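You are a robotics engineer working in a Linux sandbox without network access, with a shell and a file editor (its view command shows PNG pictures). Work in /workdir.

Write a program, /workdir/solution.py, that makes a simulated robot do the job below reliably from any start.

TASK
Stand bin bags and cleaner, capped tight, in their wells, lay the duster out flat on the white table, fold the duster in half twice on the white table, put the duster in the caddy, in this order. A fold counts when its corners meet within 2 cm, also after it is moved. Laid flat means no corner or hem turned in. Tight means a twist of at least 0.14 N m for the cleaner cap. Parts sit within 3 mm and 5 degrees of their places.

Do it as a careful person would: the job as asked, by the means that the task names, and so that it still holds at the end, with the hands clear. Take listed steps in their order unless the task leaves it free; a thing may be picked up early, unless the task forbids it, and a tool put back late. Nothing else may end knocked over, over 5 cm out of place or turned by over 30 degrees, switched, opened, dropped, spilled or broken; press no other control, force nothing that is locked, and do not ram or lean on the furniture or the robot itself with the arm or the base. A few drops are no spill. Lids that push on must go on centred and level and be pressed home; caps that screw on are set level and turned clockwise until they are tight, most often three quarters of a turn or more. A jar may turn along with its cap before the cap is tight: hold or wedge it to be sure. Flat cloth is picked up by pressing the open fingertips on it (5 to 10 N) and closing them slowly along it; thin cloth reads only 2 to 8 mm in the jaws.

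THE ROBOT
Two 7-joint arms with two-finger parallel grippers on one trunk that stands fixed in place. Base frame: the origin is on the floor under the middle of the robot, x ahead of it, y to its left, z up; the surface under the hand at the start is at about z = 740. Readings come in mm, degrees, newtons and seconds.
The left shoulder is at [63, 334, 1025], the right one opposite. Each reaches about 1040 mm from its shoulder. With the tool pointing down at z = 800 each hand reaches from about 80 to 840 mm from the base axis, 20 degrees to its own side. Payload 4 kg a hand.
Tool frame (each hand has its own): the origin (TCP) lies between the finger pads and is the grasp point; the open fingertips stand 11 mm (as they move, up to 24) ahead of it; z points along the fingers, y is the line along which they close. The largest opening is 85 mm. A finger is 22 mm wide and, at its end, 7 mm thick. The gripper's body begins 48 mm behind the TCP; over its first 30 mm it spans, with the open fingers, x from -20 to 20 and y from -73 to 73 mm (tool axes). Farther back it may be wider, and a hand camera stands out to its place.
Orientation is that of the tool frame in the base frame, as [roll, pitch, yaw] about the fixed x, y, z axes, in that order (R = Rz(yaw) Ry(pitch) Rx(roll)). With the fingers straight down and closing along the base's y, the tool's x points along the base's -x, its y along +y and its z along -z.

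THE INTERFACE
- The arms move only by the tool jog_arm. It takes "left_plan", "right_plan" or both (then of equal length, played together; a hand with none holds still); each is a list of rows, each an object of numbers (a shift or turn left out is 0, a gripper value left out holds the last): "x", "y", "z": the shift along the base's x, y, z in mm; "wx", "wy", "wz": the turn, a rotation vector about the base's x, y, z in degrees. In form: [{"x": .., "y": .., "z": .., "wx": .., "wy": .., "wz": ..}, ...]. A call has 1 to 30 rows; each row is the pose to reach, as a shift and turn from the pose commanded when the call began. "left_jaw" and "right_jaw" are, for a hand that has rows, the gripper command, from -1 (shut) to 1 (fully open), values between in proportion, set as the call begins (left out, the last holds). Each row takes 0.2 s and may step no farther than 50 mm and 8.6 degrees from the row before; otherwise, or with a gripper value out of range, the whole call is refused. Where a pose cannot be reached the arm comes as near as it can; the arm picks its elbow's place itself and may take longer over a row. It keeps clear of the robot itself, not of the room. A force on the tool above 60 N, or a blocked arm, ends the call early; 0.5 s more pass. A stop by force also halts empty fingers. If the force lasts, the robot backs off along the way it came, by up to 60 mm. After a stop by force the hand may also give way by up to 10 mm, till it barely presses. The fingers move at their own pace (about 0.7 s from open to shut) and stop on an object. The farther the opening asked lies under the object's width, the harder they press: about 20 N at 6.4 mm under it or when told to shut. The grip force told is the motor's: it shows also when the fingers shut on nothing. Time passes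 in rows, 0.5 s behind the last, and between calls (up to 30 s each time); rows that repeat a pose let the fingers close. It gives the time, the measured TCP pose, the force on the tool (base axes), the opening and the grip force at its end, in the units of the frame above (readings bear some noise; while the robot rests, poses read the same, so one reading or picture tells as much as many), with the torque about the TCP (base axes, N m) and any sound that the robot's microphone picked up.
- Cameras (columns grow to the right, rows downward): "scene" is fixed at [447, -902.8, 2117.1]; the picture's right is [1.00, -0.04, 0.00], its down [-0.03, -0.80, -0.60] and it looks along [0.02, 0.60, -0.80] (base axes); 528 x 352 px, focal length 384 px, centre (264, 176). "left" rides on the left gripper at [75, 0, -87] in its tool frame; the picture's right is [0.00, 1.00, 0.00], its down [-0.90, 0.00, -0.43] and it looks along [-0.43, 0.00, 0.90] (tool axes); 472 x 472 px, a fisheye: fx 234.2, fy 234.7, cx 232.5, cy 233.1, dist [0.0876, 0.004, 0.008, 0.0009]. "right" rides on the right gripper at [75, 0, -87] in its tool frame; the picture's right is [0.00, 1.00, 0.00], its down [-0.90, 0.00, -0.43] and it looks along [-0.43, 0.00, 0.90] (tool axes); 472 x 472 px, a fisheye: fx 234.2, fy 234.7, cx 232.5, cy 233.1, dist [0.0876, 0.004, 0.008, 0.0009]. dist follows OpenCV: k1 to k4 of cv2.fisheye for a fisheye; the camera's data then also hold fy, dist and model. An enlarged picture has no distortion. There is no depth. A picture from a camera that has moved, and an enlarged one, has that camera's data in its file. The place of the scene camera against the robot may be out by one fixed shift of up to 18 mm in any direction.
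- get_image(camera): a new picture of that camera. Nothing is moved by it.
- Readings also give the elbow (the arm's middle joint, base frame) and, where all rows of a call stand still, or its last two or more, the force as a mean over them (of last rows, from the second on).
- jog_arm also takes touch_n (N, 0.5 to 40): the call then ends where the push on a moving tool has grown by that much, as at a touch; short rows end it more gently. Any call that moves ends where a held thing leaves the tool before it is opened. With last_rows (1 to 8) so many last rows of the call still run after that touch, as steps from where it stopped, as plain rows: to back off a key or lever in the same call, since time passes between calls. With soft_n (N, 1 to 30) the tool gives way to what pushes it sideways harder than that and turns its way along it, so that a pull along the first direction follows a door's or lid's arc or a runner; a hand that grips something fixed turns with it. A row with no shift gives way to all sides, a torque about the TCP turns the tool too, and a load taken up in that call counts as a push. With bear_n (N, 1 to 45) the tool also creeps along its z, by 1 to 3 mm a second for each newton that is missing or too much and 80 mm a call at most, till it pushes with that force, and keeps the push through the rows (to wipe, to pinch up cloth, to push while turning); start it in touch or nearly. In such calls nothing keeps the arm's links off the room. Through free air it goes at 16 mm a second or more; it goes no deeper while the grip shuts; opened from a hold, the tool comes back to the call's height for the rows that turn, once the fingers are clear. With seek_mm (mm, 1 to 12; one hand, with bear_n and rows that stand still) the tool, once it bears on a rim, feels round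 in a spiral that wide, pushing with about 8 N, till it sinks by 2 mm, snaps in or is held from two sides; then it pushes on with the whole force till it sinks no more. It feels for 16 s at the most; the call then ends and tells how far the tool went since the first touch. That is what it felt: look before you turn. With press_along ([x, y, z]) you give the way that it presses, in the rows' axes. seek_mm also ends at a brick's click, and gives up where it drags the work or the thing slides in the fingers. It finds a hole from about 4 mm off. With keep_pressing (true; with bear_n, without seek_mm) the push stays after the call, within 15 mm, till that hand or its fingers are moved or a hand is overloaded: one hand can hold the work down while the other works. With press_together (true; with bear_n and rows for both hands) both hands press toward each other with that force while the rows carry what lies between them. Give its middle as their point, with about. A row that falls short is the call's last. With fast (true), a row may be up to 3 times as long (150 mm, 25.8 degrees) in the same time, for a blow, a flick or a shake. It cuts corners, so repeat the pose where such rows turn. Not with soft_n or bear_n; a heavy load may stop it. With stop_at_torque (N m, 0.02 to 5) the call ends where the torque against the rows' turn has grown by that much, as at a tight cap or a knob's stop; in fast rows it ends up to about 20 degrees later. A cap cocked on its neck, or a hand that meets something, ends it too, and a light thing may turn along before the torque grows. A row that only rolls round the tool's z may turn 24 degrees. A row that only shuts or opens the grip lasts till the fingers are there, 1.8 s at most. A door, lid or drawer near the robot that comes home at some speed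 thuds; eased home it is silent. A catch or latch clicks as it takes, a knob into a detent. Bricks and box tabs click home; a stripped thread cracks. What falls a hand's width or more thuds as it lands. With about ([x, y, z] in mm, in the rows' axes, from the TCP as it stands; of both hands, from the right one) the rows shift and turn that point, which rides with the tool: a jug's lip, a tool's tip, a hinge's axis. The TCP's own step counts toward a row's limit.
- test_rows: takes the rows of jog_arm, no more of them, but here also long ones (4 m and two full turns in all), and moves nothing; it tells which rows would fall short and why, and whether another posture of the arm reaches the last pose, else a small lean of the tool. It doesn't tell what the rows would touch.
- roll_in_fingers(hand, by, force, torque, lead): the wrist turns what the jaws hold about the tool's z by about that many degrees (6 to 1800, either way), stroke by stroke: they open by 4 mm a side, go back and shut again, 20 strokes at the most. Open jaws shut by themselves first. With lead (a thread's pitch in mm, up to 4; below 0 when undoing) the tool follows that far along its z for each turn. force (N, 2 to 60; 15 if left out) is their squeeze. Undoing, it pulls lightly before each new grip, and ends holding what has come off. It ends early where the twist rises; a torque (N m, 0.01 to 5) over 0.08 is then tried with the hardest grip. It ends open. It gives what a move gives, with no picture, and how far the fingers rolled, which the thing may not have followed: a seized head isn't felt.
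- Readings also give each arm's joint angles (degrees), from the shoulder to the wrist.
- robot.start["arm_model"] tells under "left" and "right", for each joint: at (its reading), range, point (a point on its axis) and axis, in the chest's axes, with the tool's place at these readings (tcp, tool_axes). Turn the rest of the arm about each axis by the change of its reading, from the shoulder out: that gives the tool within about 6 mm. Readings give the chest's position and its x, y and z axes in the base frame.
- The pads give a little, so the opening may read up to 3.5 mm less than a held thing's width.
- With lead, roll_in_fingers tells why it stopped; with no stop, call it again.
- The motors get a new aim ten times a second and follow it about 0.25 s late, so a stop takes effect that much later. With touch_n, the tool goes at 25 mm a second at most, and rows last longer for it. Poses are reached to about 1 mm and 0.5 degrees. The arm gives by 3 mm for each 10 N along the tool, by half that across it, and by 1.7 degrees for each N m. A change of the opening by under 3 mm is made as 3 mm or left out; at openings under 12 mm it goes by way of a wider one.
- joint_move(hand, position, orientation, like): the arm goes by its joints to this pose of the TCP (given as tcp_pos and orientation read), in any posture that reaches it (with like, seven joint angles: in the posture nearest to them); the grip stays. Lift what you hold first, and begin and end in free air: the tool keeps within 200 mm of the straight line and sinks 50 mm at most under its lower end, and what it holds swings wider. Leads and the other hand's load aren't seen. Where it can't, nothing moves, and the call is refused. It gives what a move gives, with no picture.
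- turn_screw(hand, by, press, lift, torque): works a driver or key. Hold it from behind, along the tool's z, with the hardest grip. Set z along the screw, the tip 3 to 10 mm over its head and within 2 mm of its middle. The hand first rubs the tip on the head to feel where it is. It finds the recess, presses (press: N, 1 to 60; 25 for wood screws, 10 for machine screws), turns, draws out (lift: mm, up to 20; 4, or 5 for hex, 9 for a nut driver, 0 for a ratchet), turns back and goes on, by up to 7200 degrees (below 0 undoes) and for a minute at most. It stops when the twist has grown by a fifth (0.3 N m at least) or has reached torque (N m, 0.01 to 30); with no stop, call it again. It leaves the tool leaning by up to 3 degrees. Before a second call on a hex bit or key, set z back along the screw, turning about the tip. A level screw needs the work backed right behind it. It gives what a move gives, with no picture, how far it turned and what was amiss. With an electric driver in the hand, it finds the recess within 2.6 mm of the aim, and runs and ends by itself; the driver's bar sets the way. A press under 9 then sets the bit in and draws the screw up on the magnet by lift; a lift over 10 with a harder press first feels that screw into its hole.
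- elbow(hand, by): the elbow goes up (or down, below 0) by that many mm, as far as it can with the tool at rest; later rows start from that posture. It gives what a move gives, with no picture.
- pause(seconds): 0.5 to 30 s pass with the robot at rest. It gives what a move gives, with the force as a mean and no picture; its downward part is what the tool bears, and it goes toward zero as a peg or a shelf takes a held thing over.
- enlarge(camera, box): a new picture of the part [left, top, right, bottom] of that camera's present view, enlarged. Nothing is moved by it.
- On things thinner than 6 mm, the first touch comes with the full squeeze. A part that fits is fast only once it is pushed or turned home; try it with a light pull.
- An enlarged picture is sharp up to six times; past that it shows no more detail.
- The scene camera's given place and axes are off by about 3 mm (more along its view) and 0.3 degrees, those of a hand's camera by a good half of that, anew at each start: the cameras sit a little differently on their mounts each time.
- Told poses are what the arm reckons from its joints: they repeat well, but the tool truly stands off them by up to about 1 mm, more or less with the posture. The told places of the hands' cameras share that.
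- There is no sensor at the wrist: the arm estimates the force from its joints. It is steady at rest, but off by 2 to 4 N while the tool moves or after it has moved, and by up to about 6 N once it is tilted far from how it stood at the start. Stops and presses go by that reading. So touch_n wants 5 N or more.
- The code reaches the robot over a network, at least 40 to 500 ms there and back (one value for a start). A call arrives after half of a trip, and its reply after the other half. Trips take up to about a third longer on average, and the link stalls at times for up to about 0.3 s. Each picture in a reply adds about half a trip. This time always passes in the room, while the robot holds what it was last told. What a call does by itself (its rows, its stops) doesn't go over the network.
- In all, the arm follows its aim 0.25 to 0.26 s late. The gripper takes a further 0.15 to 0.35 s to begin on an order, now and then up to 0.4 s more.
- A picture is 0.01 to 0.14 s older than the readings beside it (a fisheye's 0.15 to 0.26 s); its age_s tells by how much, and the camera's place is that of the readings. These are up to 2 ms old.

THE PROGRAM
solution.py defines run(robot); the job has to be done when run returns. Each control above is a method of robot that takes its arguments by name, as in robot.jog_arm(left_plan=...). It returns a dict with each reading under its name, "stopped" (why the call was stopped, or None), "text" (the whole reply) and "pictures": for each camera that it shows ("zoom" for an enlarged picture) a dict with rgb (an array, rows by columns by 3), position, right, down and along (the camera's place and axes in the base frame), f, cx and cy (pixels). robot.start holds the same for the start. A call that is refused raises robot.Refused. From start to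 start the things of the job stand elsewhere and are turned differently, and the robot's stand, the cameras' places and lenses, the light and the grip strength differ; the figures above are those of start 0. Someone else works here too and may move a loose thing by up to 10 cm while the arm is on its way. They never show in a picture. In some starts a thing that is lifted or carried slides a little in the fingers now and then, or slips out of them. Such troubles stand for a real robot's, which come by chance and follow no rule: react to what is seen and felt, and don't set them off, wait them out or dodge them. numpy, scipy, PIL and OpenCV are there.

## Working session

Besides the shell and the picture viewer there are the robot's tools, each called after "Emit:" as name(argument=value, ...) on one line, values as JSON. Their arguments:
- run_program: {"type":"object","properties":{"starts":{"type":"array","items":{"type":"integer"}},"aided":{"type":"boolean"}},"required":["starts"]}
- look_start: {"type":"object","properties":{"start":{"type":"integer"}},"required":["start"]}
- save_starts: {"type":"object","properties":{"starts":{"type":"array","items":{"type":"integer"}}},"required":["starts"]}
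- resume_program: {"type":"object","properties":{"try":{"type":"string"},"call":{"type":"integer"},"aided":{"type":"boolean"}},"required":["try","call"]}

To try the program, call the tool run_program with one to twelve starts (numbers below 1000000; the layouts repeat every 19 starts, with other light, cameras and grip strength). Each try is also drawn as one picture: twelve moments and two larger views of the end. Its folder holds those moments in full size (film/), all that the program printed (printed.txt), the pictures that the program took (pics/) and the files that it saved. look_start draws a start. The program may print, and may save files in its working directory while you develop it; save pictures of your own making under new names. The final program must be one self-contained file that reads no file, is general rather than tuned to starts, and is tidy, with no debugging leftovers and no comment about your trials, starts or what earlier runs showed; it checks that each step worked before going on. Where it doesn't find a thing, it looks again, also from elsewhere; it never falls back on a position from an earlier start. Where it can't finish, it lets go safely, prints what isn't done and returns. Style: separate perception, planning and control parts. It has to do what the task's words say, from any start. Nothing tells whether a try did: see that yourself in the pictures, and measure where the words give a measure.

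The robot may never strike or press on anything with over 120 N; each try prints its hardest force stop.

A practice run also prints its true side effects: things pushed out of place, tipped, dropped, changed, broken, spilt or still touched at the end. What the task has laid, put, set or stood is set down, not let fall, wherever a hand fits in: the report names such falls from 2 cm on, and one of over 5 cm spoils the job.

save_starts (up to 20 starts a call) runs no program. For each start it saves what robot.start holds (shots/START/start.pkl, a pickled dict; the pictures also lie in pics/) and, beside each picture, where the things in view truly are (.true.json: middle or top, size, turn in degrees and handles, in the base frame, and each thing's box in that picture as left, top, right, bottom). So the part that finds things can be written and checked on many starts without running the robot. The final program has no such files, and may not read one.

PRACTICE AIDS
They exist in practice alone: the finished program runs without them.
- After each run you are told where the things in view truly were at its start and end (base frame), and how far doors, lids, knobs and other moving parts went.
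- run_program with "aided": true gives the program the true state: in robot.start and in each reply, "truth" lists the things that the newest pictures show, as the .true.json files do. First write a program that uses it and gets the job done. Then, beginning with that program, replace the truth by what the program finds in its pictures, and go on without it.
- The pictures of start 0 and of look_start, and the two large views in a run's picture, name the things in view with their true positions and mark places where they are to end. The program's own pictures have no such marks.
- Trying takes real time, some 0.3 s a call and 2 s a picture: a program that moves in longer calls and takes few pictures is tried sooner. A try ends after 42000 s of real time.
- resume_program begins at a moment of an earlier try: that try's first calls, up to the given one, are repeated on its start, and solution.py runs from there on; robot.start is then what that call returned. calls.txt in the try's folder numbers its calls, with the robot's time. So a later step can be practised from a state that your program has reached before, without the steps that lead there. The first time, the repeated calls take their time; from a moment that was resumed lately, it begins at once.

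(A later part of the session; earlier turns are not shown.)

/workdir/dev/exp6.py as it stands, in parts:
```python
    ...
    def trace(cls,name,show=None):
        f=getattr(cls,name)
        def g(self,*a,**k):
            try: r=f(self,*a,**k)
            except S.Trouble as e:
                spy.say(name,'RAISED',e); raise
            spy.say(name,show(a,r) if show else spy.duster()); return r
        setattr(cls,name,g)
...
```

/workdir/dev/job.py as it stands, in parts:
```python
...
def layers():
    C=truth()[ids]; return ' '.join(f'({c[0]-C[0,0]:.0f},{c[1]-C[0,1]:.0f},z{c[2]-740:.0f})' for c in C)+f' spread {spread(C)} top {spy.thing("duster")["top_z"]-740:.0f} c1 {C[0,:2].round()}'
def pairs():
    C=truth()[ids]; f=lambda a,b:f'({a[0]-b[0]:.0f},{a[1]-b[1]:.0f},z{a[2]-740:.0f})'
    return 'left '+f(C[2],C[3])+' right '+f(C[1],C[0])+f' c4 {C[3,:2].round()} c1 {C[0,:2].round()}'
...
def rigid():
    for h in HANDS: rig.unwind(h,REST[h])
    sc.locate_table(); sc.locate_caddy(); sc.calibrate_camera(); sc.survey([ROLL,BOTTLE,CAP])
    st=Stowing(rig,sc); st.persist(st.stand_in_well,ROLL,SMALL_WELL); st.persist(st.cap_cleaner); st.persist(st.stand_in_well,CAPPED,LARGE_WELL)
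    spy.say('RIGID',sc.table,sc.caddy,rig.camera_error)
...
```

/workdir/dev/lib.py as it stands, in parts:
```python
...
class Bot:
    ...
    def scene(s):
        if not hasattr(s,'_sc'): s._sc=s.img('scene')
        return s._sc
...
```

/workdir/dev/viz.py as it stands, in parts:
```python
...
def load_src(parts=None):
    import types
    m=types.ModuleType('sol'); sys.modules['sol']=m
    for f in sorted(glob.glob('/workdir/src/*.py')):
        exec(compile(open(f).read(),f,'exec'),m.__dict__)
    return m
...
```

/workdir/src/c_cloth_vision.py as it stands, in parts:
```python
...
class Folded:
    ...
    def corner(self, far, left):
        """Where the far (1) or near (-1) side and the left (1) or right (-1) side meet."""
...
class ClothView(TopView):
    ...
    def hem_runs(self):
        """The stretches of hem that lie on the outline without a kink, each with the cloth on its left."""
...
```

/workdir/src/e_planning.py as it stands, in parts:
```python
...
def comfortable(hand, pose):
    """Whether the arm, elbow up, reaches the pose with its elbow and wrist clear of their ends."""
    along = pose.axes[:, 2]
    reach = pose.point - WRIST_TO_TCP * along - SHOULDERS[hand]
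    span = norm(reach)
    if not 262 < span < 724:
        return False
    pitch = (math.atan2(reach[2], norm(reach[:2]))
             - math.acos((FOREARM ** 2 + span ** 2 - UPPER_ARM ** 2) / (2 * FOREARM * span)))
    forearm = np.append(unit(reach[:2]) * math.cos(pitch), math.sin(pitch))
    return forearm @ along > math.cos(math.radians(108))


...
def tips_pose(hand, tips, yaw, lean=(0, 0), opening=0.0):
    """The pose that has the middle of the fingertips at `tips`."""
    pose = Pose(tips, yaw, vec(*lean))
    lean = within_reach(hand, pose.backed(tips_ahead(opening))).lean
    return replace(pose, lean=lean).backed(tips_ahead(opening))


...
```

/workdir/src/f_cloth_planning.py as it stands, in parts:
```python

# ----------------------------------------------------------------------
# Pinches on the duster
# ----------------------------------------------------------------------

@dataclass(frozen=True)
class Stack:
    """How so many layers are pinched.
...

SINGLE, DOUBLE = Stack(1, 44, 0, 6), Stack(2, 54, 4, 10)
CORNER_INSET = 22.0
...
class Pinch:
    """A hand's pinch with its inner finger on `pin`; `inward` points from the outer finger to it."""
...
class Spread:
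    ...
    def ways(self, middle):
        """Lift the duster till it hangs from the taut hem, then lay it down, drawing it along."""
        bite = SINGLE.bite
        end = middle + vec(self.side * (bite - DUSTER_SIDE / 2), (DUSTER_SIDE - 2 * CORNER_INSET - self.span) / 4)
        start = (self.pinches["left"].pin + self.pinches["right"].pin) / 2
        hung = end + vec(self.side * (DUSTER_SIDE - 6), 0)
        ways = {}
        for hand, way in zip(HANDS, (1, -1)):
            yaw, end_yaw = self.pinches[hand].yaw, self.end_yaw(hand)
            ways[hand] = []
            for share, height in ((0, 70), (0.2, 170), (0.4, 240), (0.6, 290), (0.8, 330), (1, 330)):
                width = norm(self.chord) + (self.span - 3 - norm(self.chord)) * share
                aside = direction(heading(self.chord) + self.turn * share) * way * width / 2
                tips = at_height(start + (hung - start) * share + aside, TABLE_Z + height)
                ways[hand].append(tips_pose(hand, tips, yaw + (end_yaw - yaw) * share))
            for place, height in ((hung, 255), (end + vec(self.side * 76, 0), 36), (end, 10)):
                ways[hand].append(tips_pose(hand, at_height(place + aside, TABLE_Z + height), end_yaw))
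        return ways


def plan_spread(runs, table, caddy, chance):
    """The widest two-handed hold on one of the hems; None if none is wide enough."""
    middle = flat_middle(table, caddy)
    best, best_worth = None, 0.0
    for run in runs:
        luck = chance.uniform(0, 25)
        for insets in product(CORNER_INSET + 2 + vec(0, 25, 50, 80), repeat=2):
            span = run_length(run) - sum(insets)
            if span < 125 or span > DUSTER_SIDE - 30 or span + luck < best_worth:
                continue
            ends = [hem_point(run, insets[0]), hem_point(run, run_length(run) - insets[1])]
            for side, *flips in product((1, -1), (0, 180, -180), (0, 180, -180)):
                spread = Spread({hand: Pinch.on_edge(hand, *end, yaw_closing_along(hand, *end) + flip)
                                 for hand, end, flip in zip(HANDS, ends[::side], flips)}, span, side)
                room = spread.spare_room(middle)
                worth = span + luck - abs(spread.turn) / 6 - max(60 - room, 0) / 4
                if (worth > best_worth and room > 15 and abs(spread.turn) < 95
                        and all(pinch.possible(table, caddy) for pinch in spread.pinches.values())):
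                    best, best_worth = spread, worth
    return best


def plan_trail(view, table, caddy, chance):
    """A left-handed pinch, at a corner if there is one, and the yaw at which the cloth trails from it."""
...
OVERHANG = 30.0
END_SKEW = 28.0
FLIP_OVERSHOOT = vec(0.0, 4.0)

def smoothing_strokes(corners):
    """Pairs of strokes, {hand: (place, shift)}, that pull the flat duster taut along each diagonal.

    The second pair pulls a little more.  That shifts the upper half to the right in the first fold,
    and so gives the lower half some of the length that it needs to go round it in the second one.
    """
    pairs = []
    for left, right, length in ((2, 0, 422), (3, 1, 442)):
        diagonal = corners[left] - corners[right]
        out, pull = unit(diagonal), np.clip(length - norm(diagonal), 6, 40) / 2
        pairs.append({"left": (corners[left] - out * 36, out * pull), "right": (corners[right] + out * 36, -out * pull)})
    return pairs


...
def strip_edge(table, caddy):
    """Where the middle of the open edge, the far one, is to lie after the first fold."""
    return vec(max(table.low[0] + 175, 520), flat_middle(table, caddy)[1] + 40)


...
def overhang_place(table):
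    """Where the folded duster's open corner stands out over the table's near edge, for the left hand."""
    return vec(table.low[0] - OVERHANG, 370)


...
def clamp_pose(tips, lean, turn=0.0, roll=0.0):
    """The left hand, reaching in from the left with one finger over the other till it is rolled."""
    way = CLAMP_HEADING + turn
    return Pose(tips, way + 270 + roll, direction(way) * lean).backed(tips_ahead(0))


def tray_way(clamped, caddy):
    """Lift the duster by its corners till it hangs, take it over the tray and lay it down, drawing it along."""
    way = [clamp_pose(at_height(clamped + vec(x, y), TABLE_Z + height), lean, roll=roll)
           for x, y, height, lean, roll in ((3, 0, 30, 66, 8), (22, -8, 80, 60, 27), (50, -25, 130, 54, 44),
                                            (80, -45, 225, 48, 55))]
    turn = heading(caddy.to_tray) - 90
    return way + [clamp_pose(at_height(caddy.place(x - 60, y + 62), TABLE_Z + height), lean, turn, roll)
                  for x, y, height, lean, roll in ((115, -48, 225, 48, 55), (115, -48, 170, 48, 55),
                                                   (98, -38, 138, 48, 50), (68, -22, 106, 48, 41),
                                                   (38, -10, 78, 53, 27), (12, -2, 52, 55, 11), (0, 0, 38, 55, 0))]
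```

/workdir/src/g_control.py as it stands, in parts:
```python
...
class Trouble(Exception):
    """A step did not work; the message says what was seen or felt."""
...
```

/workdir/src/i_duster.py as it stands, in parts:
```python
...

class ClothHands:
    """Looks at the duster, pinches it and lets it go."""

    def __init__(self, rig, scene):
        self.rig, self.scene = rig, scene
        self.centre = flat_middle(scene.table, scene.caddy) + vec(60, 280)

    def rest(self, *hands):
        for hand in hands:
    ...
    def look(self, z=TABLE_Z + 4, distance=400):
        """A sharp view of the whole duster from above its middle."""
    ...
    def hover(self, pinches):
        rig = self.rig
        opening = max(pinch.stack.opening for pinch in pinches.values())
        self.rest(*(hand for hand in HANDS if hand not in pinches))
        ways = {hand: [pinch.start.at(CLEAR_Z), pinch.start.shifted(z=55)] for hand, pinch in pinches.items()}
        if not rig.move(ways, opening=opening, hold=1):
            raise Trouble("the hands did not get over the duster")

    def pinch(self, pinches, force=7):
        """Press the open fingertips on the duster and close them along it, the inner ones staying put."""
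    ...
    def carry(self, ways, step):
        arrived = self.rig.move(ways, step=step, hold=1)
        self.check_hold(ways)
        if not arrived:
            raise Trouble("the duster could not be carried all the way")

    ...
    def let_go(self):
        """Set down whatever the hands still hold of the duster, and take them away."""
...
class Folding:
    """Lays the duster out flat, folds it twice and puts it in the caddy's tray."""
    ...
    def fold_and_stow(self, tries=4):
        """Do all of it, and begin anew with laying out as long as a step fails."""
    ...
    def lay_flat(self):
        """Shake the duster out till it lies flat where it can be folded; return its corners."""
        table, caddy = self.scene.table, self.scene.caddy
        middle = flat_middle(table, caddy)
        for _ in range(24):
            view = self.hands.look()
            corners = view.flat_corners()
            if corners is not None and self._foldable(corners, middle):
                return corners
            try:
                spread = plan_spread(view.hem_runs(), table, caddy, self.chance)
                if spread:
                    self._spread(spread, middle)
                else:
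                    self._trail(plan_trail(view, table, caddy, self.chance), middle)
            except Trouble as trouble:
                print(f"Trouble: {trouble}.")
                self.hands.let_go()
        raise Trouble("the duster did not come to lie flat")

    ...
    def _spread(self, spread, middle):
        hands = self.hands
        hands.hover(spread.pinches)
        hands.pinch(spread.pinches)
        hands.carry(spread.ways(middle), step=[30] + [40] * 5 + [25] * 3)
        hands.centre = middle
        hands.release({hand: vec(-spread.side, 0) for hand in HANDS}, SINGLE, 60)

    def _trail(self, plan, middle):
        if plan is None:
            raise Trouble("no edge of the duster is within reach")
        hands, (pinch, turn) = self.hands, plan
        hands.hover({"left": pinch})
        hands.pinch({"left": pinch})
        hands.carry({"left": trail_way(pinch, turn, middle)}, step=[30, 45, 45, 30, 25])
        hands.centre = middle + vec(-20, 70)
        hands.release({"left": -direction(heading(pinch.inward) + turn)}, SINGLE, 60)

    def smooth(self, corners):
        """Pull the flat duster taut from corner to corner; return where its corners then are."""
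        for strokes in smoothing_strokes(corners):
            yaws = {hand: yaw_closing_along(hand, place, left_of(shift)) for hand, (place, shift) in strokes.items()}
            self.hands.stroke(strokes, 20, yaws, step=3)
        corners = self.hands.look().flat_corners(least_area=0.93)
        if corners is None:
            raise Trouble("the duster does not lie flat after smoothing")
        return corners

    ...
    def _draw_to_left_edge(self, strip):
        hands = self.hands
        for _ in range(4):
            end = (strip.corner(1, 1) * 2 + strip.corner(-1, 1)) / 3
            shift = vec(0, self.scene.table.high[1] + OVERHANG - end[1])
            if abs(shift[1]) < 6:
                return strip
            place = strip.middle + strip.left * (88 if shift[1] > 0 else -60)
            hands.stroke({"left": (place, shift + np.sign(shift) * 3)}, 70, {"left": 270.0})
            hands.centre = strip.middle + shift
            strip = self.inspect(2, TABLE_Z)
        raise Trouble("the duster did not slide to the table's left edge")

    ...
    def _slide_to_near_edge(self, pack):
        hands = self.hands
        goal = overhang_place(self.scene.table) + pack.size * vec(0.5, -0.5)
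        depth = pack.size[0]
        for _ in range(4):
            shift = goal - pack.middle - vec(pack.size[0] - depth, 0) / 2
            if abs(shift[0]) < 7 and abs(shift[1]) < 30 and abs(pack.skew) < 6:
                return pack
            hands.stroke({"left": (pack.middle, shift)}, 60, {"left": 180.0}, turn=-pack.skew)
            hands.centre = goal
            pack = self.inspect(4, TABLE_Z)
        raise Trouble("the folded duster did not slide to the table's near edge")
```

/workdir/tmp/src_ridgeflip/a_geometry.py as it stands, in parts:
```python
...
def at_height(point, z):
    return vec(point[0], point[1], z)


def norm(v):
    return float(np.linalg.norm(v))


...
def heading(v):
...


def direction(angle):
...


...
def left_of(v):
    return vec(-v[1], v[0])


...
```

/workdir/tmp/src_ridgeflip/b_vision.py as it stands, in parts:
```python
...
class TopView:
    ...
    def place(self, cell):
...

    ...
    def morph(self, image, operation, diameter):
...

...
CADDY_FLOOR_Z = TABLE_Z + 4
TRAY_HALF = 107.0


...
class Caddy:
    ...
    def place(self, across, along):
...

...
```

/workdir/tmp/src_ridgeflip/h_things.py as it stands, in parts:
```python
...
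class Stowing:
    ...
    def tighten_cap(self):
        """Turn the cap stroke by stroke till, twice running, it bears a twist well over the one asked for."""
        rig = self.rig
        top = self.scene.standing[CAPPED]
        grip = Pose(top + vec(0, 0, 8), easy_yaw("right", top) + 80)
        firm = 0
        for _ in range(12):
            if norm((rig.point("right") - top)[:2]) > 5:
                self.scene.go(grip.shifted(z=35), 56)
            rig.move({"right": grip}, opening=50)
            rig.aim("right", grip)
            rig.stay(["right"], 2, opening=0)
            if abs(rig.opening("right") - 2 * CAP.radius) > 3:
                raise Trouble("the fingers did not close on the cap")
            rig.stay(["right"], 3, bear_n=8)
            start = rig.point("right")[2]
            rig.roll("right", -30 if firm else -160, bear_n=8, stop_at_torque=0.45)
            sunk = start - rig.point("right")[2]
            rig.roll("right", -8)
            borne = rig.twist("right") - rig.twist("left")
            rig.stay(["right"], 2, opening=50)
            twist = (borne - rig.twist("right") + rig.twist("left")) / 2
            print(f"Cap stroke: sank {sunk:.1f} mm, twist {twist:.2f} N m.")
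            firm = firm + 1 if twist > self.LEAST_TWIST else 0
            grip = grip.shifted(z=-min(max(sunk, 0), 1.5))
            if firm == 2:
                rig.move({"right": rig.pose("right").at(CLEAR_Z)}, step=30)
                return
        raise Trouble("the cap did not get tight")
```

View /workdir/tmp/a.png

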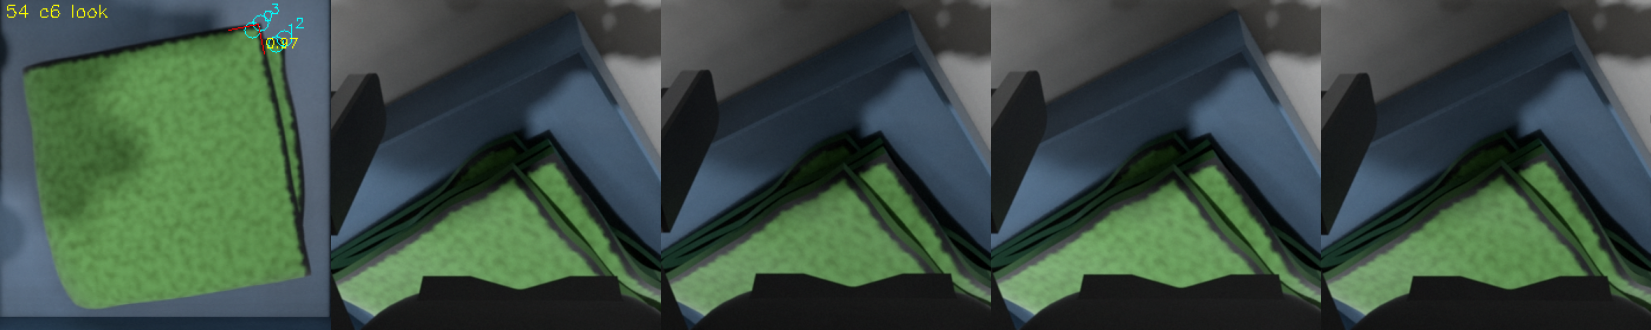

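```bash
cd /workdir && for s in 42 43 54 48 45; do grep -E "RIGID|FLAT|END|smooth" runs/084_start$s/log.txt | cut -c1-32 | tr '\n' ' '; tail -1 runs/084_start$s/log.txt | cut -c1-30; done; grep -E "Trouble" runs/084_start45/log.txt | cut -c1-60; grep -E "c(319|320|321) " runs/084_start38/log.txt | cut -c1-330;  grep -E "c(27[0-9]) " runs/084_start45/log.txt | sed -E 's/ f=[^|#]*//g' | cut -c1-250; grep RIGID runs/084_*/log.txt | sed -E 's/.*start([0-9]+).*Table\(low=array\(([^)]*)\), high=array\(([^)]*)\).*/\1 \2 \3/'
```

```text
[175 t=302 r=265] RIGID Table(lo [323 t=551 r=745] lay_flat FLAT  [348 t=590 r=795] smooth pred a  [443 t=778 r=1144] END (0,0,z7)  [443 t=778 r=1144] END (0,0,z7
[175 t=298 r=266] RIGID Table(lo [288 t=480 r=646] lay_flat FLAT  [311 t=515 r=690] smooth pred a  [408 t=704 r=1040] END (0,0,z7)  [408 t=704 r=1040] END (0,0,z7
[200 t=350 r=305] RIGID Table(lo [341 t=598 r=764] lay_flat FLAT  [365 t=638 r=813] smooth pred a  [459 t=831 r=1146] END (0,0,z7)  [459 t=831 r=1146] END (0,0,z7
[174 t=307 r=280] RIGID Table(lo [296 t=520 r=727] lay_flat FLAT  [320 t=558 r=773] smooth pred a  
[176 t=299 r=264] RIGID Table(lo     strip = self.fold_first(self 
[796 t=1346 r=2645] Trouble: the duster did not come to lie 
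    raise Trouble("the duster did not come to lie flat")
sol.Trouble: the duster did not come to lie flat
    c319 t=601.6 jog_arm left_jaw=-1.0 right_jaw=-1.0 bear_n=7 press_along=[0, 0, -1] |l n=3 p=[505.7,249.0,767.6] f=[0.1,0.5,5.2] tz=-0.03 o=4.8 g=24.9 j=[9,42,-2,105,2,33,-105] |r n=3 p=[519.5,-16.5,767.7] f=[1.2,2.6,6.4] tz=0.02 o=4.4 g=31.9 j=[50,53,30,83,-30,52,-100] # [[396,-33,745],[378,263,743],[632,266,746],[646,-31,744
    c320 t=602.8 jog_arm  |l n=2 p=[508.3,250.4,775.0] f=[-0.8,-0.7,-1.9] tz=-0.01 o=4.4 g=23.5 j=[9,41,-2,104,2,35,-105] |r n=2 p=[521.8,-17.9,775.4] f=[-0.8,1.0,0.1] tz=0.04 o=4.4 g=31.6 j=[50,53,30,82,-29,54,-100] # [[396,-33,746],[378,263,743],[632,266,747],[647,-32,745]] open=0.88 top=767
    c321 t=608.9 jog_arm  |l n=30 p=[535.0,298.5,870.5] f=[-0.3,1.0,-1.4] tz=-0.24 o=4.4 g=22.8 j=[14,31,8,145,-3,-45,-95] |r n=30 p=[525.2,33.0,866.2] f=[0.8,0.8,-1.7] tz=-0.23 o=4.4 g=31.5 j=[93,54,57,112,7,3,-160] !! left hand out of reach, approached as far as the arm can: row 19 (row 19: joint 4 at its end (1 is at the shou
    c270 t=461.0 jog_arm  |l n=2 p=[374.2,84.6,775.5]|r n=2 p=[363.6,-153.8,775.5]# [[536,-185,743],[541,111,743],[376,107,751],[362,-176,754]] open=0.76 top=772
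    c271 t=467.6 jog_arm  |l n=30 p=[429.1,95.9,800.7]|r n=30 p=[430.0,-144.8,799.9]# [[608,-177,743],[610,120,743],[428,118,776],[429,-167,779]] open=0.77 top=796
    c272 t=469.2 jog_arm  |l n=5 p=[354.2,96.1,774.8]|r n=5 p=[354.0,-145.1,774.1]# [[538,-177,743],[540,121,743],[353,118,750],[353,-167,753]] open=0.8 top=771
    c273 t=470.6 jog_arm bear_n=5 press_along=[0, 0, -1] |l n=4 p=[353.5,96.0,770.1]|r n=4 p=[354.1,-145.3,771.3]# [[538,-177,743],[540,121,743],[352,118,745],[353,-167,750]] open=0.8 top=767
    c274 t=472.4 jog_arm left_jaw=-0.44 right_jaw=-0.44 bear_n=5 press_along=[0, 0, -1] |l n=3 p=[344.8,95.9,767.3]|r n=3 p=[344.2,-145.8,769.4]# [[538,-177,743],[540,121,743],[331,119,745],[334,-169,746]] open=0.85 top=760
    c275 t=473.9 jog_arm left_jaw=-0.01 right_jaw=-0.01 bear_n=5 press_along=[0, 0, -1] |l n=3 p=[334.9,95.7,764.8]|r n=3 p=[336.6,-144.7,765.3]# [[535,-177,743],[540,120,743],[320,120,743],[319,-168,743]] open=0.88 top=753
    c276 t=475.5 jog_arm left_jaw=0.41 right_jaw=0.41 bear_n=5 press_along=[0, 0, -1] |l n=3 p=[326.8,96.0,761.3]|r n=3 p=[326.6,-144.6,762.2]# [[533,-177,743],[540,120,743],[321,121,743],[314,-167,743]] open=0.88 top=753
    c277 t=476.5 jog_arm  |l n=2 p=[325.3,96.3,774.0]|r n=2 p=[325.0,-145.1,775.3]# [[531,-178,743],[539,119,743],[319,123,743],[312,-167,743]] open=0.88 top=754
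    c278 t=477.7 jog_arm  |l n=3 p=[324.8,96.7,833.6]|r n=3 p=[325.4,-146.0,836.2]# [[531,-178,743],[539,119,743],[319,123,743],[312,-167,743]] open=0.88 top=754
    c279 t=478.9 jog_arm left_jaw=1.0 |l n=3 p=[324.8,96.2,960.5]# [[531,-178,743],[539,119,743],[319,123,743],[312,-167,743]] open=0.88 top=754
38 [ 352., -510.] [932., 690.]
41 [ 198., -558.] [778., 642.]
42 [ 400., -560.] [980., 640.]
43 [ 350., -660.] [930., 540.]
45 [ 250., -662.] [830., 538.]
46 [ 198., -562.] [778., 638.]
48 [ 200., -660.] [780., 540.]
50 [ 300., -506.] [880., 694.]
53 [ 402., -558.] [982., 642.]
54 [ 398., -612.] [978., 588.]
```

```bash
cd /workdir && python3 - <<'EOF'
def sub(p,*pairs):
    p='/workdir/src/'+p; s=open(p).read()
    for a,b in zip(pairs[::2],pairs[1::2]):
        assert s.count(a)==1,(p,a,s.count(a)); s=s.replace(a,b)
    open(p,'w').write(s)
open('/workdir/dev/ed.py','w').write('''def sub(p,*pairs):
    p='/workdir/src/'+p; s=open(p).read()
    for a,b in zip(pairs[::2],pairs[1::2]):
        assert s.count(a)==1,(p,a,s.count(a)); s=s.replace(a,b)
    open(p,'w').write(s)
''')
sub('e_planning.py',"262 < span","278 < span")
sub('b_vision.py',"TRAY_HALF = 107.0\n","")
sub('h_things.py','''            print(f"Cap stroke: sank {sunk:.1f} mm, twist {twist:.2f} N m.")\n''',"")
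sub('f_cloth_planning.py',
"hung = end + vec(self.side * (DUSTER_SIDE - 6), 0)","hung = end + vec(self.side * (DUSTER_SIDE + 38), 0)",
"""            for place, height in ((hung, 255), (end + vec(self.side * 76, 0), 36), (end, 10)):
                ways[hand].append(tips_pose(hand, at_height(place + aside, TABLE_Z + height), end_yaw))
""","""            for to_go, height in ((DUSTER_SIDE + 38, 286), (DUSTER_SIDE - 50, 248), (76, 36), (0, 10)):
                tips = at_height(end + vec(self.side * to_go, 0) + aside, TABLE_Z + height)
                ways[hand].append(tips_pose(hand, tips, end_yaw))
""",
'''def plan_spread(runs, table, caddy, chance):
    """The widest two-handed hold on one of the hems; None if none is wide enough."""''',
'''def plan_spread(runs, table, caddy, chance, least_turn):
    """The widest two-handed hold on a hem that has to turn by `least_turn`; None if none is wide enough."""''',
"room > 15 and abs(spread.turn) < 95","room > 15 and least_turn <= abs(spread.turn) < 95",
"max(table.low[0] + 175, 520)","max(table.low[0] + 175, 560)",
"FLIP_OVERSHOOT = vec(0.0, 4.0)","FLIP_OVERSHOOT = vec(0.0, 0.0)\nPULLED_DIAGONALS = (422.0, 434.0)",
"for left, right, length in ((2, 0, 422), (3, 1, 442)):","for left, right, length in zip((2, 3), (0, 1), PULLED_DIAGONALS):",
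"return vec(table.low[0] - OVERHANG, 370)","return vec(table.low[0] - OVERHANG, min(table.high[1] - 25, 515))",
"""    turn = heading(caddy.to_tray) - 90
    return way + [clamp_pose(at_height(caddy.place(x - 60, y + 62), TABLE_Z + height), lean, turn, roll)
""","""    turn = heading(caddy.to_tray) - 100
    ahead, left = direction(turn), direction(turn + 90)
    end = caddy.tray - ahead * 60 + left * 22
    return way + [clamp_pose(at_height(end + ahead * x + left * y, TABLE_Z + height), lean, turn, roll)
""",
'''

# ----------------------------------------------------------------------
# Ways of the two folds''','''

def tray_pinch(view, caddy):
    """A right-handed pinch on the duster where it lies in the tray; None if it does not lie there."""
    places = view.place(np.argwhere(view.morph(view.mask, cv2.MORPH_ERODE, 36)))
    distances = np.linalg.norm(places - caddy.place(0, 62), axis=1)
    if not len(places) or distances.min() > 58:
        return None
    across = -left_of(caddy.to_tray)
    return Pinch("right", places[distances.argmin()], across, heading(across) + 270, HEAP, centred=True)


def fetch_way(pinch, middle):
    """Lift the duster out of the tray till it hangs free, and lay it on the table."""
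    stops = [(pinch.pin, 340), (middle + vec(-60, -30), 340), (middle + vec(-60, -30), 200), (middle, 25)]
    return [tips_pose("right", at_height(place, TABLE_Z + height), pinch.yaw) for place, height in stops]


# ----------------------------------------------------------------------
# Ways of the two folds''',
"SINGLE, DOUBLE = Stack(1, 44, 0, 6), Stack(2, 54, 4, 10)","SINGLE, DOUBLE, HEAP = Stack(1, 44, 0, 6), Stack(2, 54, 4, 10), Stack(6, 44, 0, 10)")
sub('i_duster.py',
"""        for _ in range(24):
            view = self.hands.look()
""","""        area = stalls = 0
        for _ in range(ROUNDS):
            view = self.hands.look()
""",
"""            try:
                spread = plan_spread(view.hem_runs(), table, caddy, self.chance)
                if spread:
                    self._spread(spread, middle)
                else:
                    self._trail(plan_trail(view, table, caddy, self.chance), middle)
""","""            stalls = stalls + 1 if abs(view.area - area) < 0.02 * DUSTER_SIDE ** 2 else 0
            area, least_turn = view.area, (0, 0, 45, 0, 45, 180)[stalls % 6]
            try:
                if spread := plan_spread(view.hem_runs(), table, caddy, self.chance, least_turn):
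                    self._spread(spread, middle)
                elif trail := plan_trail(view, table, caddy, self.chance):
                    self._trail(*trail, middle)
                elif pinch := tray_pinch(view, caddy):
                    self._fetch(pinch, middle)
                else:
                    raise Trouble("no edge of the duster is within reach")
""",
"""    def _trail(self, plan, middle):
        if plan is None:
            raise Trouble("no edge of the duster is within reach")
        hands, (pinch, turn) = self.hands, plan
""","""    def _trail(self, pinch, turn, middle):
        hands = self.hands
""",
"step=[30] + [40] * 5 + [25] * 3","step=[30] + [40] * 5 + [25] * 4",
"""    def smooth(self, corners):""","""    def _fetch(self, pinch, middle):
        hands = self.hands
        hands.hover({"right": pinch})
        hands.pinch({"right": pinch})
        hands.carry({"right": fetch_way(pinch, middle)}, step=25)
        hands.centre = middle
        hands.let_go()

    def smooth(self, corners):""",
"""            end = (strip.corner(1, 1) * 2 + strip.corner(-1, 1)) / 3
            shift = vec(0, self.scene.table.high[1] + OVERHANG - end[1])
            if abs(shift[1]) < 6:""","""            shift = vec(0, self.scene.table.high[1] + OVERHANG - strip.corner(1, 1)[1])
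            if abs(shift[1]) < 6:""",
"(place, shift + np.sign(shift) * 3)","(place, shift)",
"abs(shift[1]) < 30","abs(shift[1]) < 20",
"class ClothHands:","ROUNDS = 24\n\n\nclass ClothHands:")
EOF
python3 --version
cat >> dev/job.py <<'EOF'
trace(Folding,'_fetch')
def attempt():
    try: fo.fold_and_stow(1); spy.say('END',layers())
    except Trouble as e: spy.say('FAILED',e)
EOF
cat > tmp/trials.py <<'EOF'
exec(open('/workdir/dev/job.py').read())
S.PULLED_DIAGONALS=(422,430+4*(spy.no%3)); S.ROUNDS=12
rigid(); fo=Folding(rig,sc); hands=fo.hands; attempt()
if time.time()-spy.t0<1500: attempt()
EOF
cat > dev/batch.sh <<'EOF'
cd /workdir
for d in runs/$1_*; do echo "== $d $(grep -o -E '\] (_spread|_trail|_fetch|lay_flat|Trouble)' $d/log.txt | sed 's/] _spread/s/; s/] _trail/t/; s/] _fetch/f/; s/] lay_flat/|/; s/] Trouble/!/' | tr -d '\n')"; sed -n '/RIGID/,$p' $d/log.txt | grep -v '^    c' | grep -v -E "\] (RIGID|look|carry|release|pinch|_spread|_trail|_fetch|lay_flat FLAT|END|FAILED|clamp)|^  |^$|^The above|^Traceback|RAISED|^During" | sed -E 's/ t=[0-9]+ r=[0-9]+//; s/FL \[[^]]*\] FR \[[^]]*\] //; s/inspect //; s/,z-?[0-9]+//g; s/ c[14] \[[^]]*\]//g; s/ sides.*//; s/skew //; s/size //; s/area //; s/\(0,0\) //; s/\. +/ /; s/\.\]/]/' | cut -c1-${2:-150}; grep -E '!!|REFUSED' $d/log.txt | sed 's/|.*!!/!!/' | cut -c1-210 | grep -v -E "seek|let go|leaves|left the|torque grew|as much as was asked" | head -${3:-3}; done
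EOF
```

```text
Python 3.13.15
```

Emit:
run_program(starts=[38,50,41,48,53,46,45,40,47,49,55,56], aided=true)

```text
start 38: the program ran to its end; ended at 1269 s after 658 calls; force stops 0; side effects: none; picture: runs/086_start38/film.png
truly, at the start (base frame, mm): cleaner bottle middle [416.0, -391.0, 810.0], turned 164.0 degrees; bin bag roll middle [462.0, -20.0, 800.0], turned -177.0 degrees; cleaner cap middle [428.0, -115.0, 750.0], turned 123.0 degrees; duster middle [631.0, 436.0, 761.0], its own corners [[515.0, 394.0, 761.0], [624.0, 346.0, 748.0], [640.0, 396.0, 794.0], [670.0, 582.0, 743.0]], 31% lying open; white table top [640.0, 90.0, 740.0], turned -90.0 degrees; caddy top [620.0, -180.0, 744.0], turned -90.0 degrees; caddy middle [620.0, -220.0, 762.0], turned -90.0 degrees
truly, at the end (base frame, mm): cleaner bottle middle [671.0, -331.0, 814.0], turned 28.0 degrees; bin bag roll middle [566.0, -332.0, 804.0], turned 63.0 degrees; cleaner cap middle [671.0, -331.0, 881.0], turned -44.0 degrees; duster middle [623.0, -181.0, 760.0], its own corners [[558.0, -116.0, 747.0], [557.0, -109.0, 755.0], [563.0, -105.0, 763.0], [554.0, -123.0, 767.0]], 27% lying open; white table top [640.0, 90.0, 740.0], turned -90.0 degrees; caddy top [620.0, -180.0, 744.0], turned -90.0 degrees; caddy middle [620.0, -220.0, 762.0], turned -90.0 degrees; rag middle [570.0, -679.0, 752.0], its own corners [[525.0, -614.0, 743.0], [520.0, -625.0, 749.0], [498.0, -630.0, 743.0], [512.0, -619.0, 758.0]], 31% lying open

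start 50: the program ran to its end; ended at 1135 s after 643 calls; force stops 0; side effects: none; picture: runs/086_start50/film.png
truly, at the start (base frame, mm): cleaner bottle middle [398.0, -344.0, 810.0], turned -108.0 degrees; bin bag roll middle [400.0, -181.0, 800.0], turned -63.0 degrees; cleaner cap middle [348.0, -14.0, 750.0], turned -37.0 degrees; duster middle [588.0, 366.0, 760.0], its own corners [[500.0, 450.0, 756.0], [539.0, 275.0, 745.0], [567.0, 303.0, 794.0], [682.0, 480.0, 743.0]], 34% lying open; white table top [590.0, 90.0, 740.0], turned -90.0 degrees; caddy top [570.0, -180.0, 744.0], turned -90.0 degrees; caddy middle [570.0, -220.0, 762.0], turned -90.0 degrees
truly, at the end (base frame, mm): cleaner bottle middle [619.0, -333.0, 814.0], turned 109.0 degrees; bin bag roll middle [515.0, -333.0, 804.0], turned 178.0 degrees; cleaner cap middle [619.0, -333.0, 881.0], turned 119.0 degrees; duster middle [495.0, 574.0, 745.0], its own corners [[553.0, 723.0, 726.0], [568.0, 433.0, 743.0], [563.0, 425.0, 743.0], [563.0, 721.0, 742.0]], 53% lying open; white table top [590.0, 90.0, 740.0], turned -90.0 degrees; caddy top [570.0, -180.0, 744.0], turned -90.0 degrees; caddy middle [570.0, -220.0, 762.0], turned -90.0 degrees; rag middle [520.0, -679.0, 752.0], its own corners [[475.0, -614.0, 743.0], [470.0, -626.0, 749.0], [448.0, -631.0, 743.0], [462.0, -619.0, 758.0]], 31% lying open; order thirteen bag middle [710.0, -650.0, 868.0], turned -87.0 degrees

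start 41: the program ran to its end; ended at 1031 s after 507 calls; force stops 0; side effects: none; picture: runs/086_start41/film.png
truly, at the start (base frame, mm): cleaner bottle middle [306.0, -490.0, 810.0], turned -30.0 degrees; bin bag roll middle [300.0, -104.0, 800.0], turned 133.0 degrees; cleaner cap middle [272.0, -233.0, 750.0], turned 137.0 degrees; duster middle [369.0, 335.0, 761.0], its own corners [[269.0, 266.0, 758.0], [385.0, 249.0, 749.0], [390.0, 304.0, 790.0], [366.0, 487.0, 743.0]], 32% lying open; white table top [490.0, 40.0, 740.0], turned -90.0 degrees; caddy top [470.0, -230.0, 744.0], turned -90.0 degrees; caddy middle [470.0, -270.0, 762.0], turned -90.0 degrees
truly, at the end (base frame, mm): cleaner bottle middle [521.0, -382.0, 814.0], turned -166.0 degrees; bin bag roll middle [416.0, -382.0, 804.0], turned -3.0 degrees; cleaner cap middle [521.0, -382.0, 881.0], turned -30.0 degrees; duster middle [469.0, -231.0, 759.0], its own corners [[406.0, -157.0, 757.0], [411.0, -167.0, 749.0], [406.0, -170.0, 782.0], [406.0, -155.0, 766.0]], 26% lying open; white table top [490.0, 40.0, 740.0], turned -90.0 degrees; caddy top [470.0, -230.0, 744.0], turned -90.0 degrees; caddy middle [470.0, -270.0, 762.0], turned -90.0 degrees; order thirteen bag middle [610.0, -700.0, 868.0], turned -87.0 degrees; rag middle [420.0, -729.0, 752.0], its own corners [[375.0, -664.0, 743.0], [370.0, -675.0, 749.0], [348.0, -680.0, 743.0], [362.0, -669.0, 758.0]], 31% lying open
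truly, parts that move: door lever turns from 0 (shut) to 40 (open) degrees: -0 at the start, -0 to -0 on the way, -0 at the end

start 48: the program ran to its end; ended at 1267 s after 700 calls; force stops 0; side effects: none; picture: runs/086_start48/film.png
truly, at the start (base frame, mm): cleaner bottle middle [284.0, -452.0, 810.0], turned 132.0 degrees; bin bag roll middle [322.0, -329.0, 800.0], turned 83.0 degrees; cleaner cap middle [278.0, -383.0, 750.0], turned -91.0 degrees; duster middle [409.0, 298.0, 760.0], its own corners [[290.0, 342.0, 756.0], [389.0, 195.0, 745.0], [408.0, 231.0, 793.0], [471.0, 434.0, 743.0]], 33% lying open; white table top [490.0, -60.0, 740.0], turned -90.0 degrees; caddy top [470.0, -330.0, 744.0], turned -90.0 degrees; caddy middle [470.0, -370.0, 762.0], turned -90.0 degrees
truly, at the end (base frame, mm): cleaner bottle middle [521.0, -481.0, 814.0], turned 15.0 degrees; bin bag roll middle [416.0, -482.0, 804.0], turned -7.0 degrees; cleaner cap middle [521.0, -481.0, 881.0], turned 152.0 degrees; duster middle [471.0, -331.0, 760.0], its own corners [[413.0, -253.0, 750.0], [413.0, -257.0, 759.0], [410.0, -267.0, 767.0], [408.0, -264.0, 747.0]], 26% lying open; white table top [490.0, -60.0, 740.0], turned -90.0 degrees; caddy top [470.0, -330.0, 744.0], turned -90.0 degrees; caddy middle [470.0, -370.0, 762.0], turned -90.0 degrees; door lever middle [822.0, 662.0, 1021.0], turned to -0.0 degrees (shut 0.0, open 40.0)
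truly, parts that move: door lever turns from 0 (shut) to 40 (open) degrees: -0 at the start, -0 to -0 on the way, -0 at the end

start 53: the program ran to its end; ended at 1197 s after 575 calls; force stops 0; side effects: none; picture: runs/086_start53/film.png
truly, at the start (base frame, mm): cleaner bottle middle [534.0, -470.0, 810.0], turned 79.0 degrees; bin bag roll middle [508.0, -242.0, 800.0], turned 61.0 degrees; cleaner cap middle [518.0, -24.0, 750.0], turned -141.0 degrees; duster middle [636.0, 405.0, 761.0], its own corners [[525.0, 452.0, 751.0], [625.0, 305.0, 745.0], [634.0, 338.0, 803.0], [678.0, 548.0, 743.0]], 32% lying open; white table top [690.0, 40.0, 740.0], turned -90.0 degrees; caddy top [670.0, -230.0, 744.0], turned -90.0 degrees; caddy middle [670.0, -270.0, 762.0], turned -90.0 degrees
truly, at the end (base frame, mm): cleaner bottle middle [721.0, -381.0, 814.0], turned -27.0 degrees; bin bag roll middle [616.0, -382.0, 804.0], turned -45.0 degrees; cleaner cap middle [721.0, -381.0, 881.0], turned 84.0 degrees; duster middle [674.0, -235.0, 759.0], its own corners [[605.0, -157.0, 763.0], [605.0, -172.0, 768.0], [604.0, -175.0, 747.0], [600.0, -168.0, 751.0]], 26% lying open; white table top [690.0, 40.0, 740.0], turned -90.0 degrees; caddy top [670.0, -230.0, 744.0], turned -90.0 degrees; caddy middle [670.0, -270.0, 762.0], turned -90.0 degrees

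start 46: the program ran to its end; ended at 1663 s after 771 calls; force stops 0; side effects: none; picture: runs/086_start46/film.png
truly, at the start (base frame, mm): cleaner bottle middle [283.0, -24.0, 810.0], turned -94.0 degrees; bin bag roll middle [290.0, -178.0, 800.0], turned 156.0 degrees; cleaner cap middle [294.0, -351.0, 750.0], turned 98.0 degrees; duster middle [405.0, 339.0, 761.0], its own corners [[302.0, 273.0, 759.0], [417.0, 252.0, 749.0], [423.0, 303.0, 792.0], [407.0, 491.0, 743.0]], 31% lying open; white table top [490.0, 40.0, 740.0], turned -90.0 degrees; caddy top [470.0, -230.0, 744.0], turned -90.0 degrees; caddy middle [470.0, -270.0, 762.0], turned -90.0 degrees
truly, at the end (base frame, mm): cleaner bottle middle [521.0, -382.0, 814.0], turned 124.0 degrees; bin bag roll middle [416.0, -382.0, 804.0], turned 35.0 degrees; cleaner cap middle [521.0, -382.0, 881.0], turned -63.0 degrees; duster middle [469.0, -237.0, 761.0], its own corners [[415.0, -156.0, 764.0], [405.0, -171.0, 779.0], [406.0, -177.0, 747.0], [403.0, -175.0, 755.0]], 26% lying open; white table top [490.0, 40.0, 740.0], turned -90.0 degrees; caddy top [470.0, -230.0, 744.0], turned -90.0 degrees; caddy middle [470.0, -270.0, 762.0], turned -90.0 degrees; order thirteen bag middle [610.0, -700.0, 868.0], turned -87.0 degrees; rag middle [420.0, -729.0, 752.0], its own corners [[375.0, -664.0, 743.0], [370.0, -676.0, 749.0], [348.0, -681.0, 743.0], [362.0, -669.0, 758.0]], 31% lying open

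start 45: the program ran to its end; ended at 1254 s after 695 calls; force stops 0; side effects: none; picture: runs/086_start45/film.png
truly, at the start (base frame, mm): cleaner bottle middle [335.0, -418.0, 810.0], turned -114.0 degrees; bin bag roll middle [322.0, -544.0, 800.0], turned -122.0 degrees; cleaner cap middle [288.0, -191.0, 750.0], turned 10.0 degrees; duster middle [534.0, 286.0, 759.0], its own corners [[409.0, 329.0, 746.0], [502.0, 195.0, 746.0], [526.0, 220.0, 791.0], [599.0, 426.0, 743.0]], 33% lying open; white table top [540.0, -60.0, 740.0], turned -90.0 degrees; caddy top [520.0, -330.0, 744.0], turned -90.0 degrees
truly, at the end (base frame, mm): cleaner bottle middle [569.0, -483.0, 814.0], turned 124.0 degrees; bin bag roll middle [464.0, -482.0, 804.0], turned -166.0 degrees; cleaner cap middle [569.0, -483.0, 881.0], turned -171.0 degrees; duster middle [525.0, -334.0, 761.0], its own corners [[461.0, -258.0, 767.0], [453.0, -271.0, 771.0], [455.0, -270.0, 748.0], [458.0, -269.0, 753.0]], 26% lying open; white table top [540.0, -60.0, 740.0], turned -90.0 degrees; caddy top [520.0, -330.0, 744.0], turned -90.0 degrees; caddy middle [520.0, -370.0, 762.0], turned -90.0 degrees
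truly, parts that move: door lever turns from 0 (shut) to 40 (open) degrees: -0 at the start, -0 to -0 on the way, -0 at the end

start 40: the program ran to its end; ended at 1314 s after 665 calls; force stops 0; side effects: none; picture: runs/086_start40/film.png
truly, at the start (base frame, mm): cleaner bottle middle [352.0, -329.0, 810.0], turned -67.0 degrees; bin bag roll middle [316.0, -453.0, 800.0], turned 58.0 degrees; cleaner cap middle [359.0, -180.0, 750.0], turned 40.0 degrees; duster middle [439.0, 295.0, 760.0], its own corners [[356.0, 382.0, 752.0], [387.0, 206.0, 746.0], [418.0, 232.0, 792.0], [533.0, 409.0, 743.0]], 34% lying open; white table top [540.0, 40.0, 740.0], turned -90.0 degrees; caddy top [520.0, -230.0, 744.0], turned -90.0 degrees; caddy middle [520.0, -270.0, 762.0], turned -90.0 degrees
truly, at the end (base frame, mm): cleaner bottle middle [570.0, -381.0, 814.0], turned 161.0 degrees; bin bag roll middle [465.0, -381.0, 804.0], turned -1.0 degrees; cleaner cap middle [570.0, -381.0, 881.0], turned -93.0 degrees; duster middle [516.0, -233.0, 759.0], its own corners [[458.0, -155.0, 752.0], [459.0, -158.0, 760.0], [456.0, -170.0, 766.0], [456.0, -162.0, 747.0]], 26% lying open; white table top [540.0, 40.0, 740.0], turned -90.0 degrees; caddy top [520.0, -230.0, 744.0], turned -90.0 degrees; caddy middle [520.0, -270.0, 762.0], turned -90.0 degrees; order thirteen bag middle [660.0, -700.0, 868.0], turned -87.0 degrees; rag middle [470.0, -729.0, 752.0], its own corners [[425.0, -664.0, 743.0], [420.0, -675.0, 749.0], [398.0, -680.0, 743.0], [412.0, -669.0, 758.0]], 31% lying open

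start 47: the program ran to its end; ended at 1577 s after 809 calls; force stops 0; side effects: none; picture: runs/086_start47/film.png
truly, at the start (base frame, mm): cleaner bottle middle [403.0, -579.0, 810.0], turned 79.0 degrees; bin bag roll middle [461.0, -120.0, 800.0], turned 59.0 degrees; cleaner cap middle [396.0, -468.0, 750.0], turned 100.0 degrees; duster middle [528.0, 334.0, 760.0], its own corners [[417.0, 393.0, 757.0], [498.0, 238.0, 746.0], [514.0, 267.0, 793.0], [601.0, 467.0, 743.0]], 33% lying open; white table top [590.0, -60.0, 740.0], turned -90.0 degrees; caddy top [570.0, -330.0, 744.0], turned -90.0 degrees; rag middle [521.0, -829.0, 752.0], its own corners [[475.0, -764.0, 743.0], [470.0, -775.0, 749.0], [448.0, -780.0, 743.0], [463.0, -769.0, 758.0]], 31% lying open; order thirteen bag middle [710.0, -800.0, 868.0], turned -87.0 degrees
truly, at the end (base frame, mm): cleaner bottle middle [619.0, -482.0, 814.0], turned -42.0 degrees; bin bag roll middle [516.0, -481.0, 804.0], turned -63.0 degrees; cleaner cap middle [619.0, -482.0, 881.0], turned 9.0 degrees; duster middle [571.0, -340.0, 760.0], its own corners [[507.0, -278.0, 784.0], [518.0, -279.0, 747.0], [515.0, -272.0, 750.0], [509.0, -262.0, 766.0]], 26% lying open; white table top [590.0, -60.0, 740.0], turned -90.0 degrees; caddy top [570.0, -330.0, 744.0], turned -90.0 degrees; caddy middle [570.0, -370.0, 762.0], turned -90.0 degrees

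start 49: the program ran to its end; ended at 535 s after 255 calls; force stops 4, the hardest at 77 N; side effects: cleaner on the floor; picture: runs/086_start49/film.png
truly, at the start (base frame, mm): cleaner bottle middle [415.0, -430.0, 810.0], turned -95.0 degrees; bin bag roll middle [433.0, -127.0, 800.0], turned -112.0 degrees; cleaner cap middle [438.0, -348.0, 750.0], turned -4.0 degrees; duster middle [609.0, 323.0, 760.0], its own corners [[480.0, 370.0, 750.0], [571.0, 235.0, 746.0], [595.0, 259.0, 793.0], [688.0, 455.0, 743.0]], 34% lying open; white table top [640.0, -10.0, 740.0], turned -90.0 degrees; caddy top [620.0, -280.0, 744.0], turned -90.0 degrees; caddy middle [620.0, -320.0, 762.0], turned -90.0 degrees
truly, at the end (base frame, mm):

start 55: the program ran to its end; ended at 1568 s after 791 calls; force stops 0; side effects: none; picture: runs/086_start55/film.png
truly, at the start (base frame, mm): cleaner bottle middle [335.0, -302.0, 810.0], turned 12.0 degrees; bin bag roll middle [339.0, -447.0, 800.0], turned 56.0 degrees; cleaner cap middle [339.0, -373.0, 750.0], turned -52.0 degrees; duster middle [461.0, 337.0, 761.0], its own corners [[360.0, 269.0, 757.0], [476.0, 253.0, 748.0], [480.0, 304.0, 792.0], [456.0, 489.0, 743.0]], 31% lying open; white table top [540.0, 40.0, 740.0], turned -90.0 degrees; caddy top [520.0, -230.0, 744.0], turned -90.0 degrees; caddy middle [520.0, -270.0, 762.0], turned -90.0 degrees
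truly, at the end (base frame, mm): cleaner bottle middle [571.0, -381.0, 814.0], turned -126.0 degrees; bin bag roll middle [466.0, -382.0, 804.0], turned -4.0 degrees; cleaner cap middle [571.0, -381.0, 881.0], turned -174.0 degrees; duster middle [492.0, 469.0, 747.0], its own corners [[557.0, 620.0, 745.0], [558.0, 324.0, 743.0], [563.0, 319.0, 748.0], [563.0, 615.0, 755.0]], 53% lying open; white table top [540.0, 40.0, 740.0], turned -90.0 degrees; caddy top [520.0, -230.0, 744.0], turned -90.0 degrees; caddy middle [520.0, -270.0, 762.0], turned -90.0 degrees; order thirteen bag middle [660.0, -700.0, 868.0], turned -87.0 degrees; rag middle [470.0, -729.0, 752.0], its own corners [[425.0, -664.0, 743.0], [420.0, -675.0, 749.0], [398.0, -680.0, 743.0], [412.0, -669.0, 758.0]], 31% lying open
truly, parts that move: door lever turns from 0 (shut) to 40 (open) degrees: -0 at the start, -0 to -0 on the way, -0 at the end

start 56: the program ran to its end; ended at 1006 s after 572 calls; force stops 0; side effects: none; picture: runs/086_start56/film.png
truly, at the start (base frame, mm): cleaner bottle middle [392.0, -294.0, 810.0], turned 120.0 degrees; bin bag roll middle [402.0, -70.0, 800.0], turned -179.0 degrees; cleaner cap middle [363.0, -468.0, 750.0], turned -158.0 degrees; duster middle [605.0, 329.0, 758.0], its own corners [[485.0, 289.0, 763.0], [594.0, 242.0, 748.0], [757.0, 299.0, 753.0], [633.0, 481.0, 743.0]], 39% lying open; white table top [590.0, 40.0, 740.0], turned -90.0 degrees; caddy top [570.0, -230.0, 744.0], turned -90.0 degrees; caddy middle [570.0, -270.0, 762.0], turned -90.0 degrees
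truly, at the end (base frame, mm): cleaner bottle middle [620.0, -382.0, 814.0], turned -19.0 degrees; bin bag roll middle [515.0, -383.0, 804.0], turned 62.0 degrees; cleaner cap middle [620.0, -382.0, 881.0], turned 95.0 degrees; duster middle [573.0, -229.0, 760.0], its own corners [[511.0, -150.0, 752.0], [510.0, -156.0, 758.0], [510.0, -161.0, 765.0], [510.0, -167.0, 747.0]], 25% lying open; white table top [590.0, 40.0, 740.0], turned -90.0 degrees; caddy top [570.0, -230.0, 744.0], turned -90.0 degrees; caddy middle [570.0, -270.0, 762.0], turned -90.0 degrees
```

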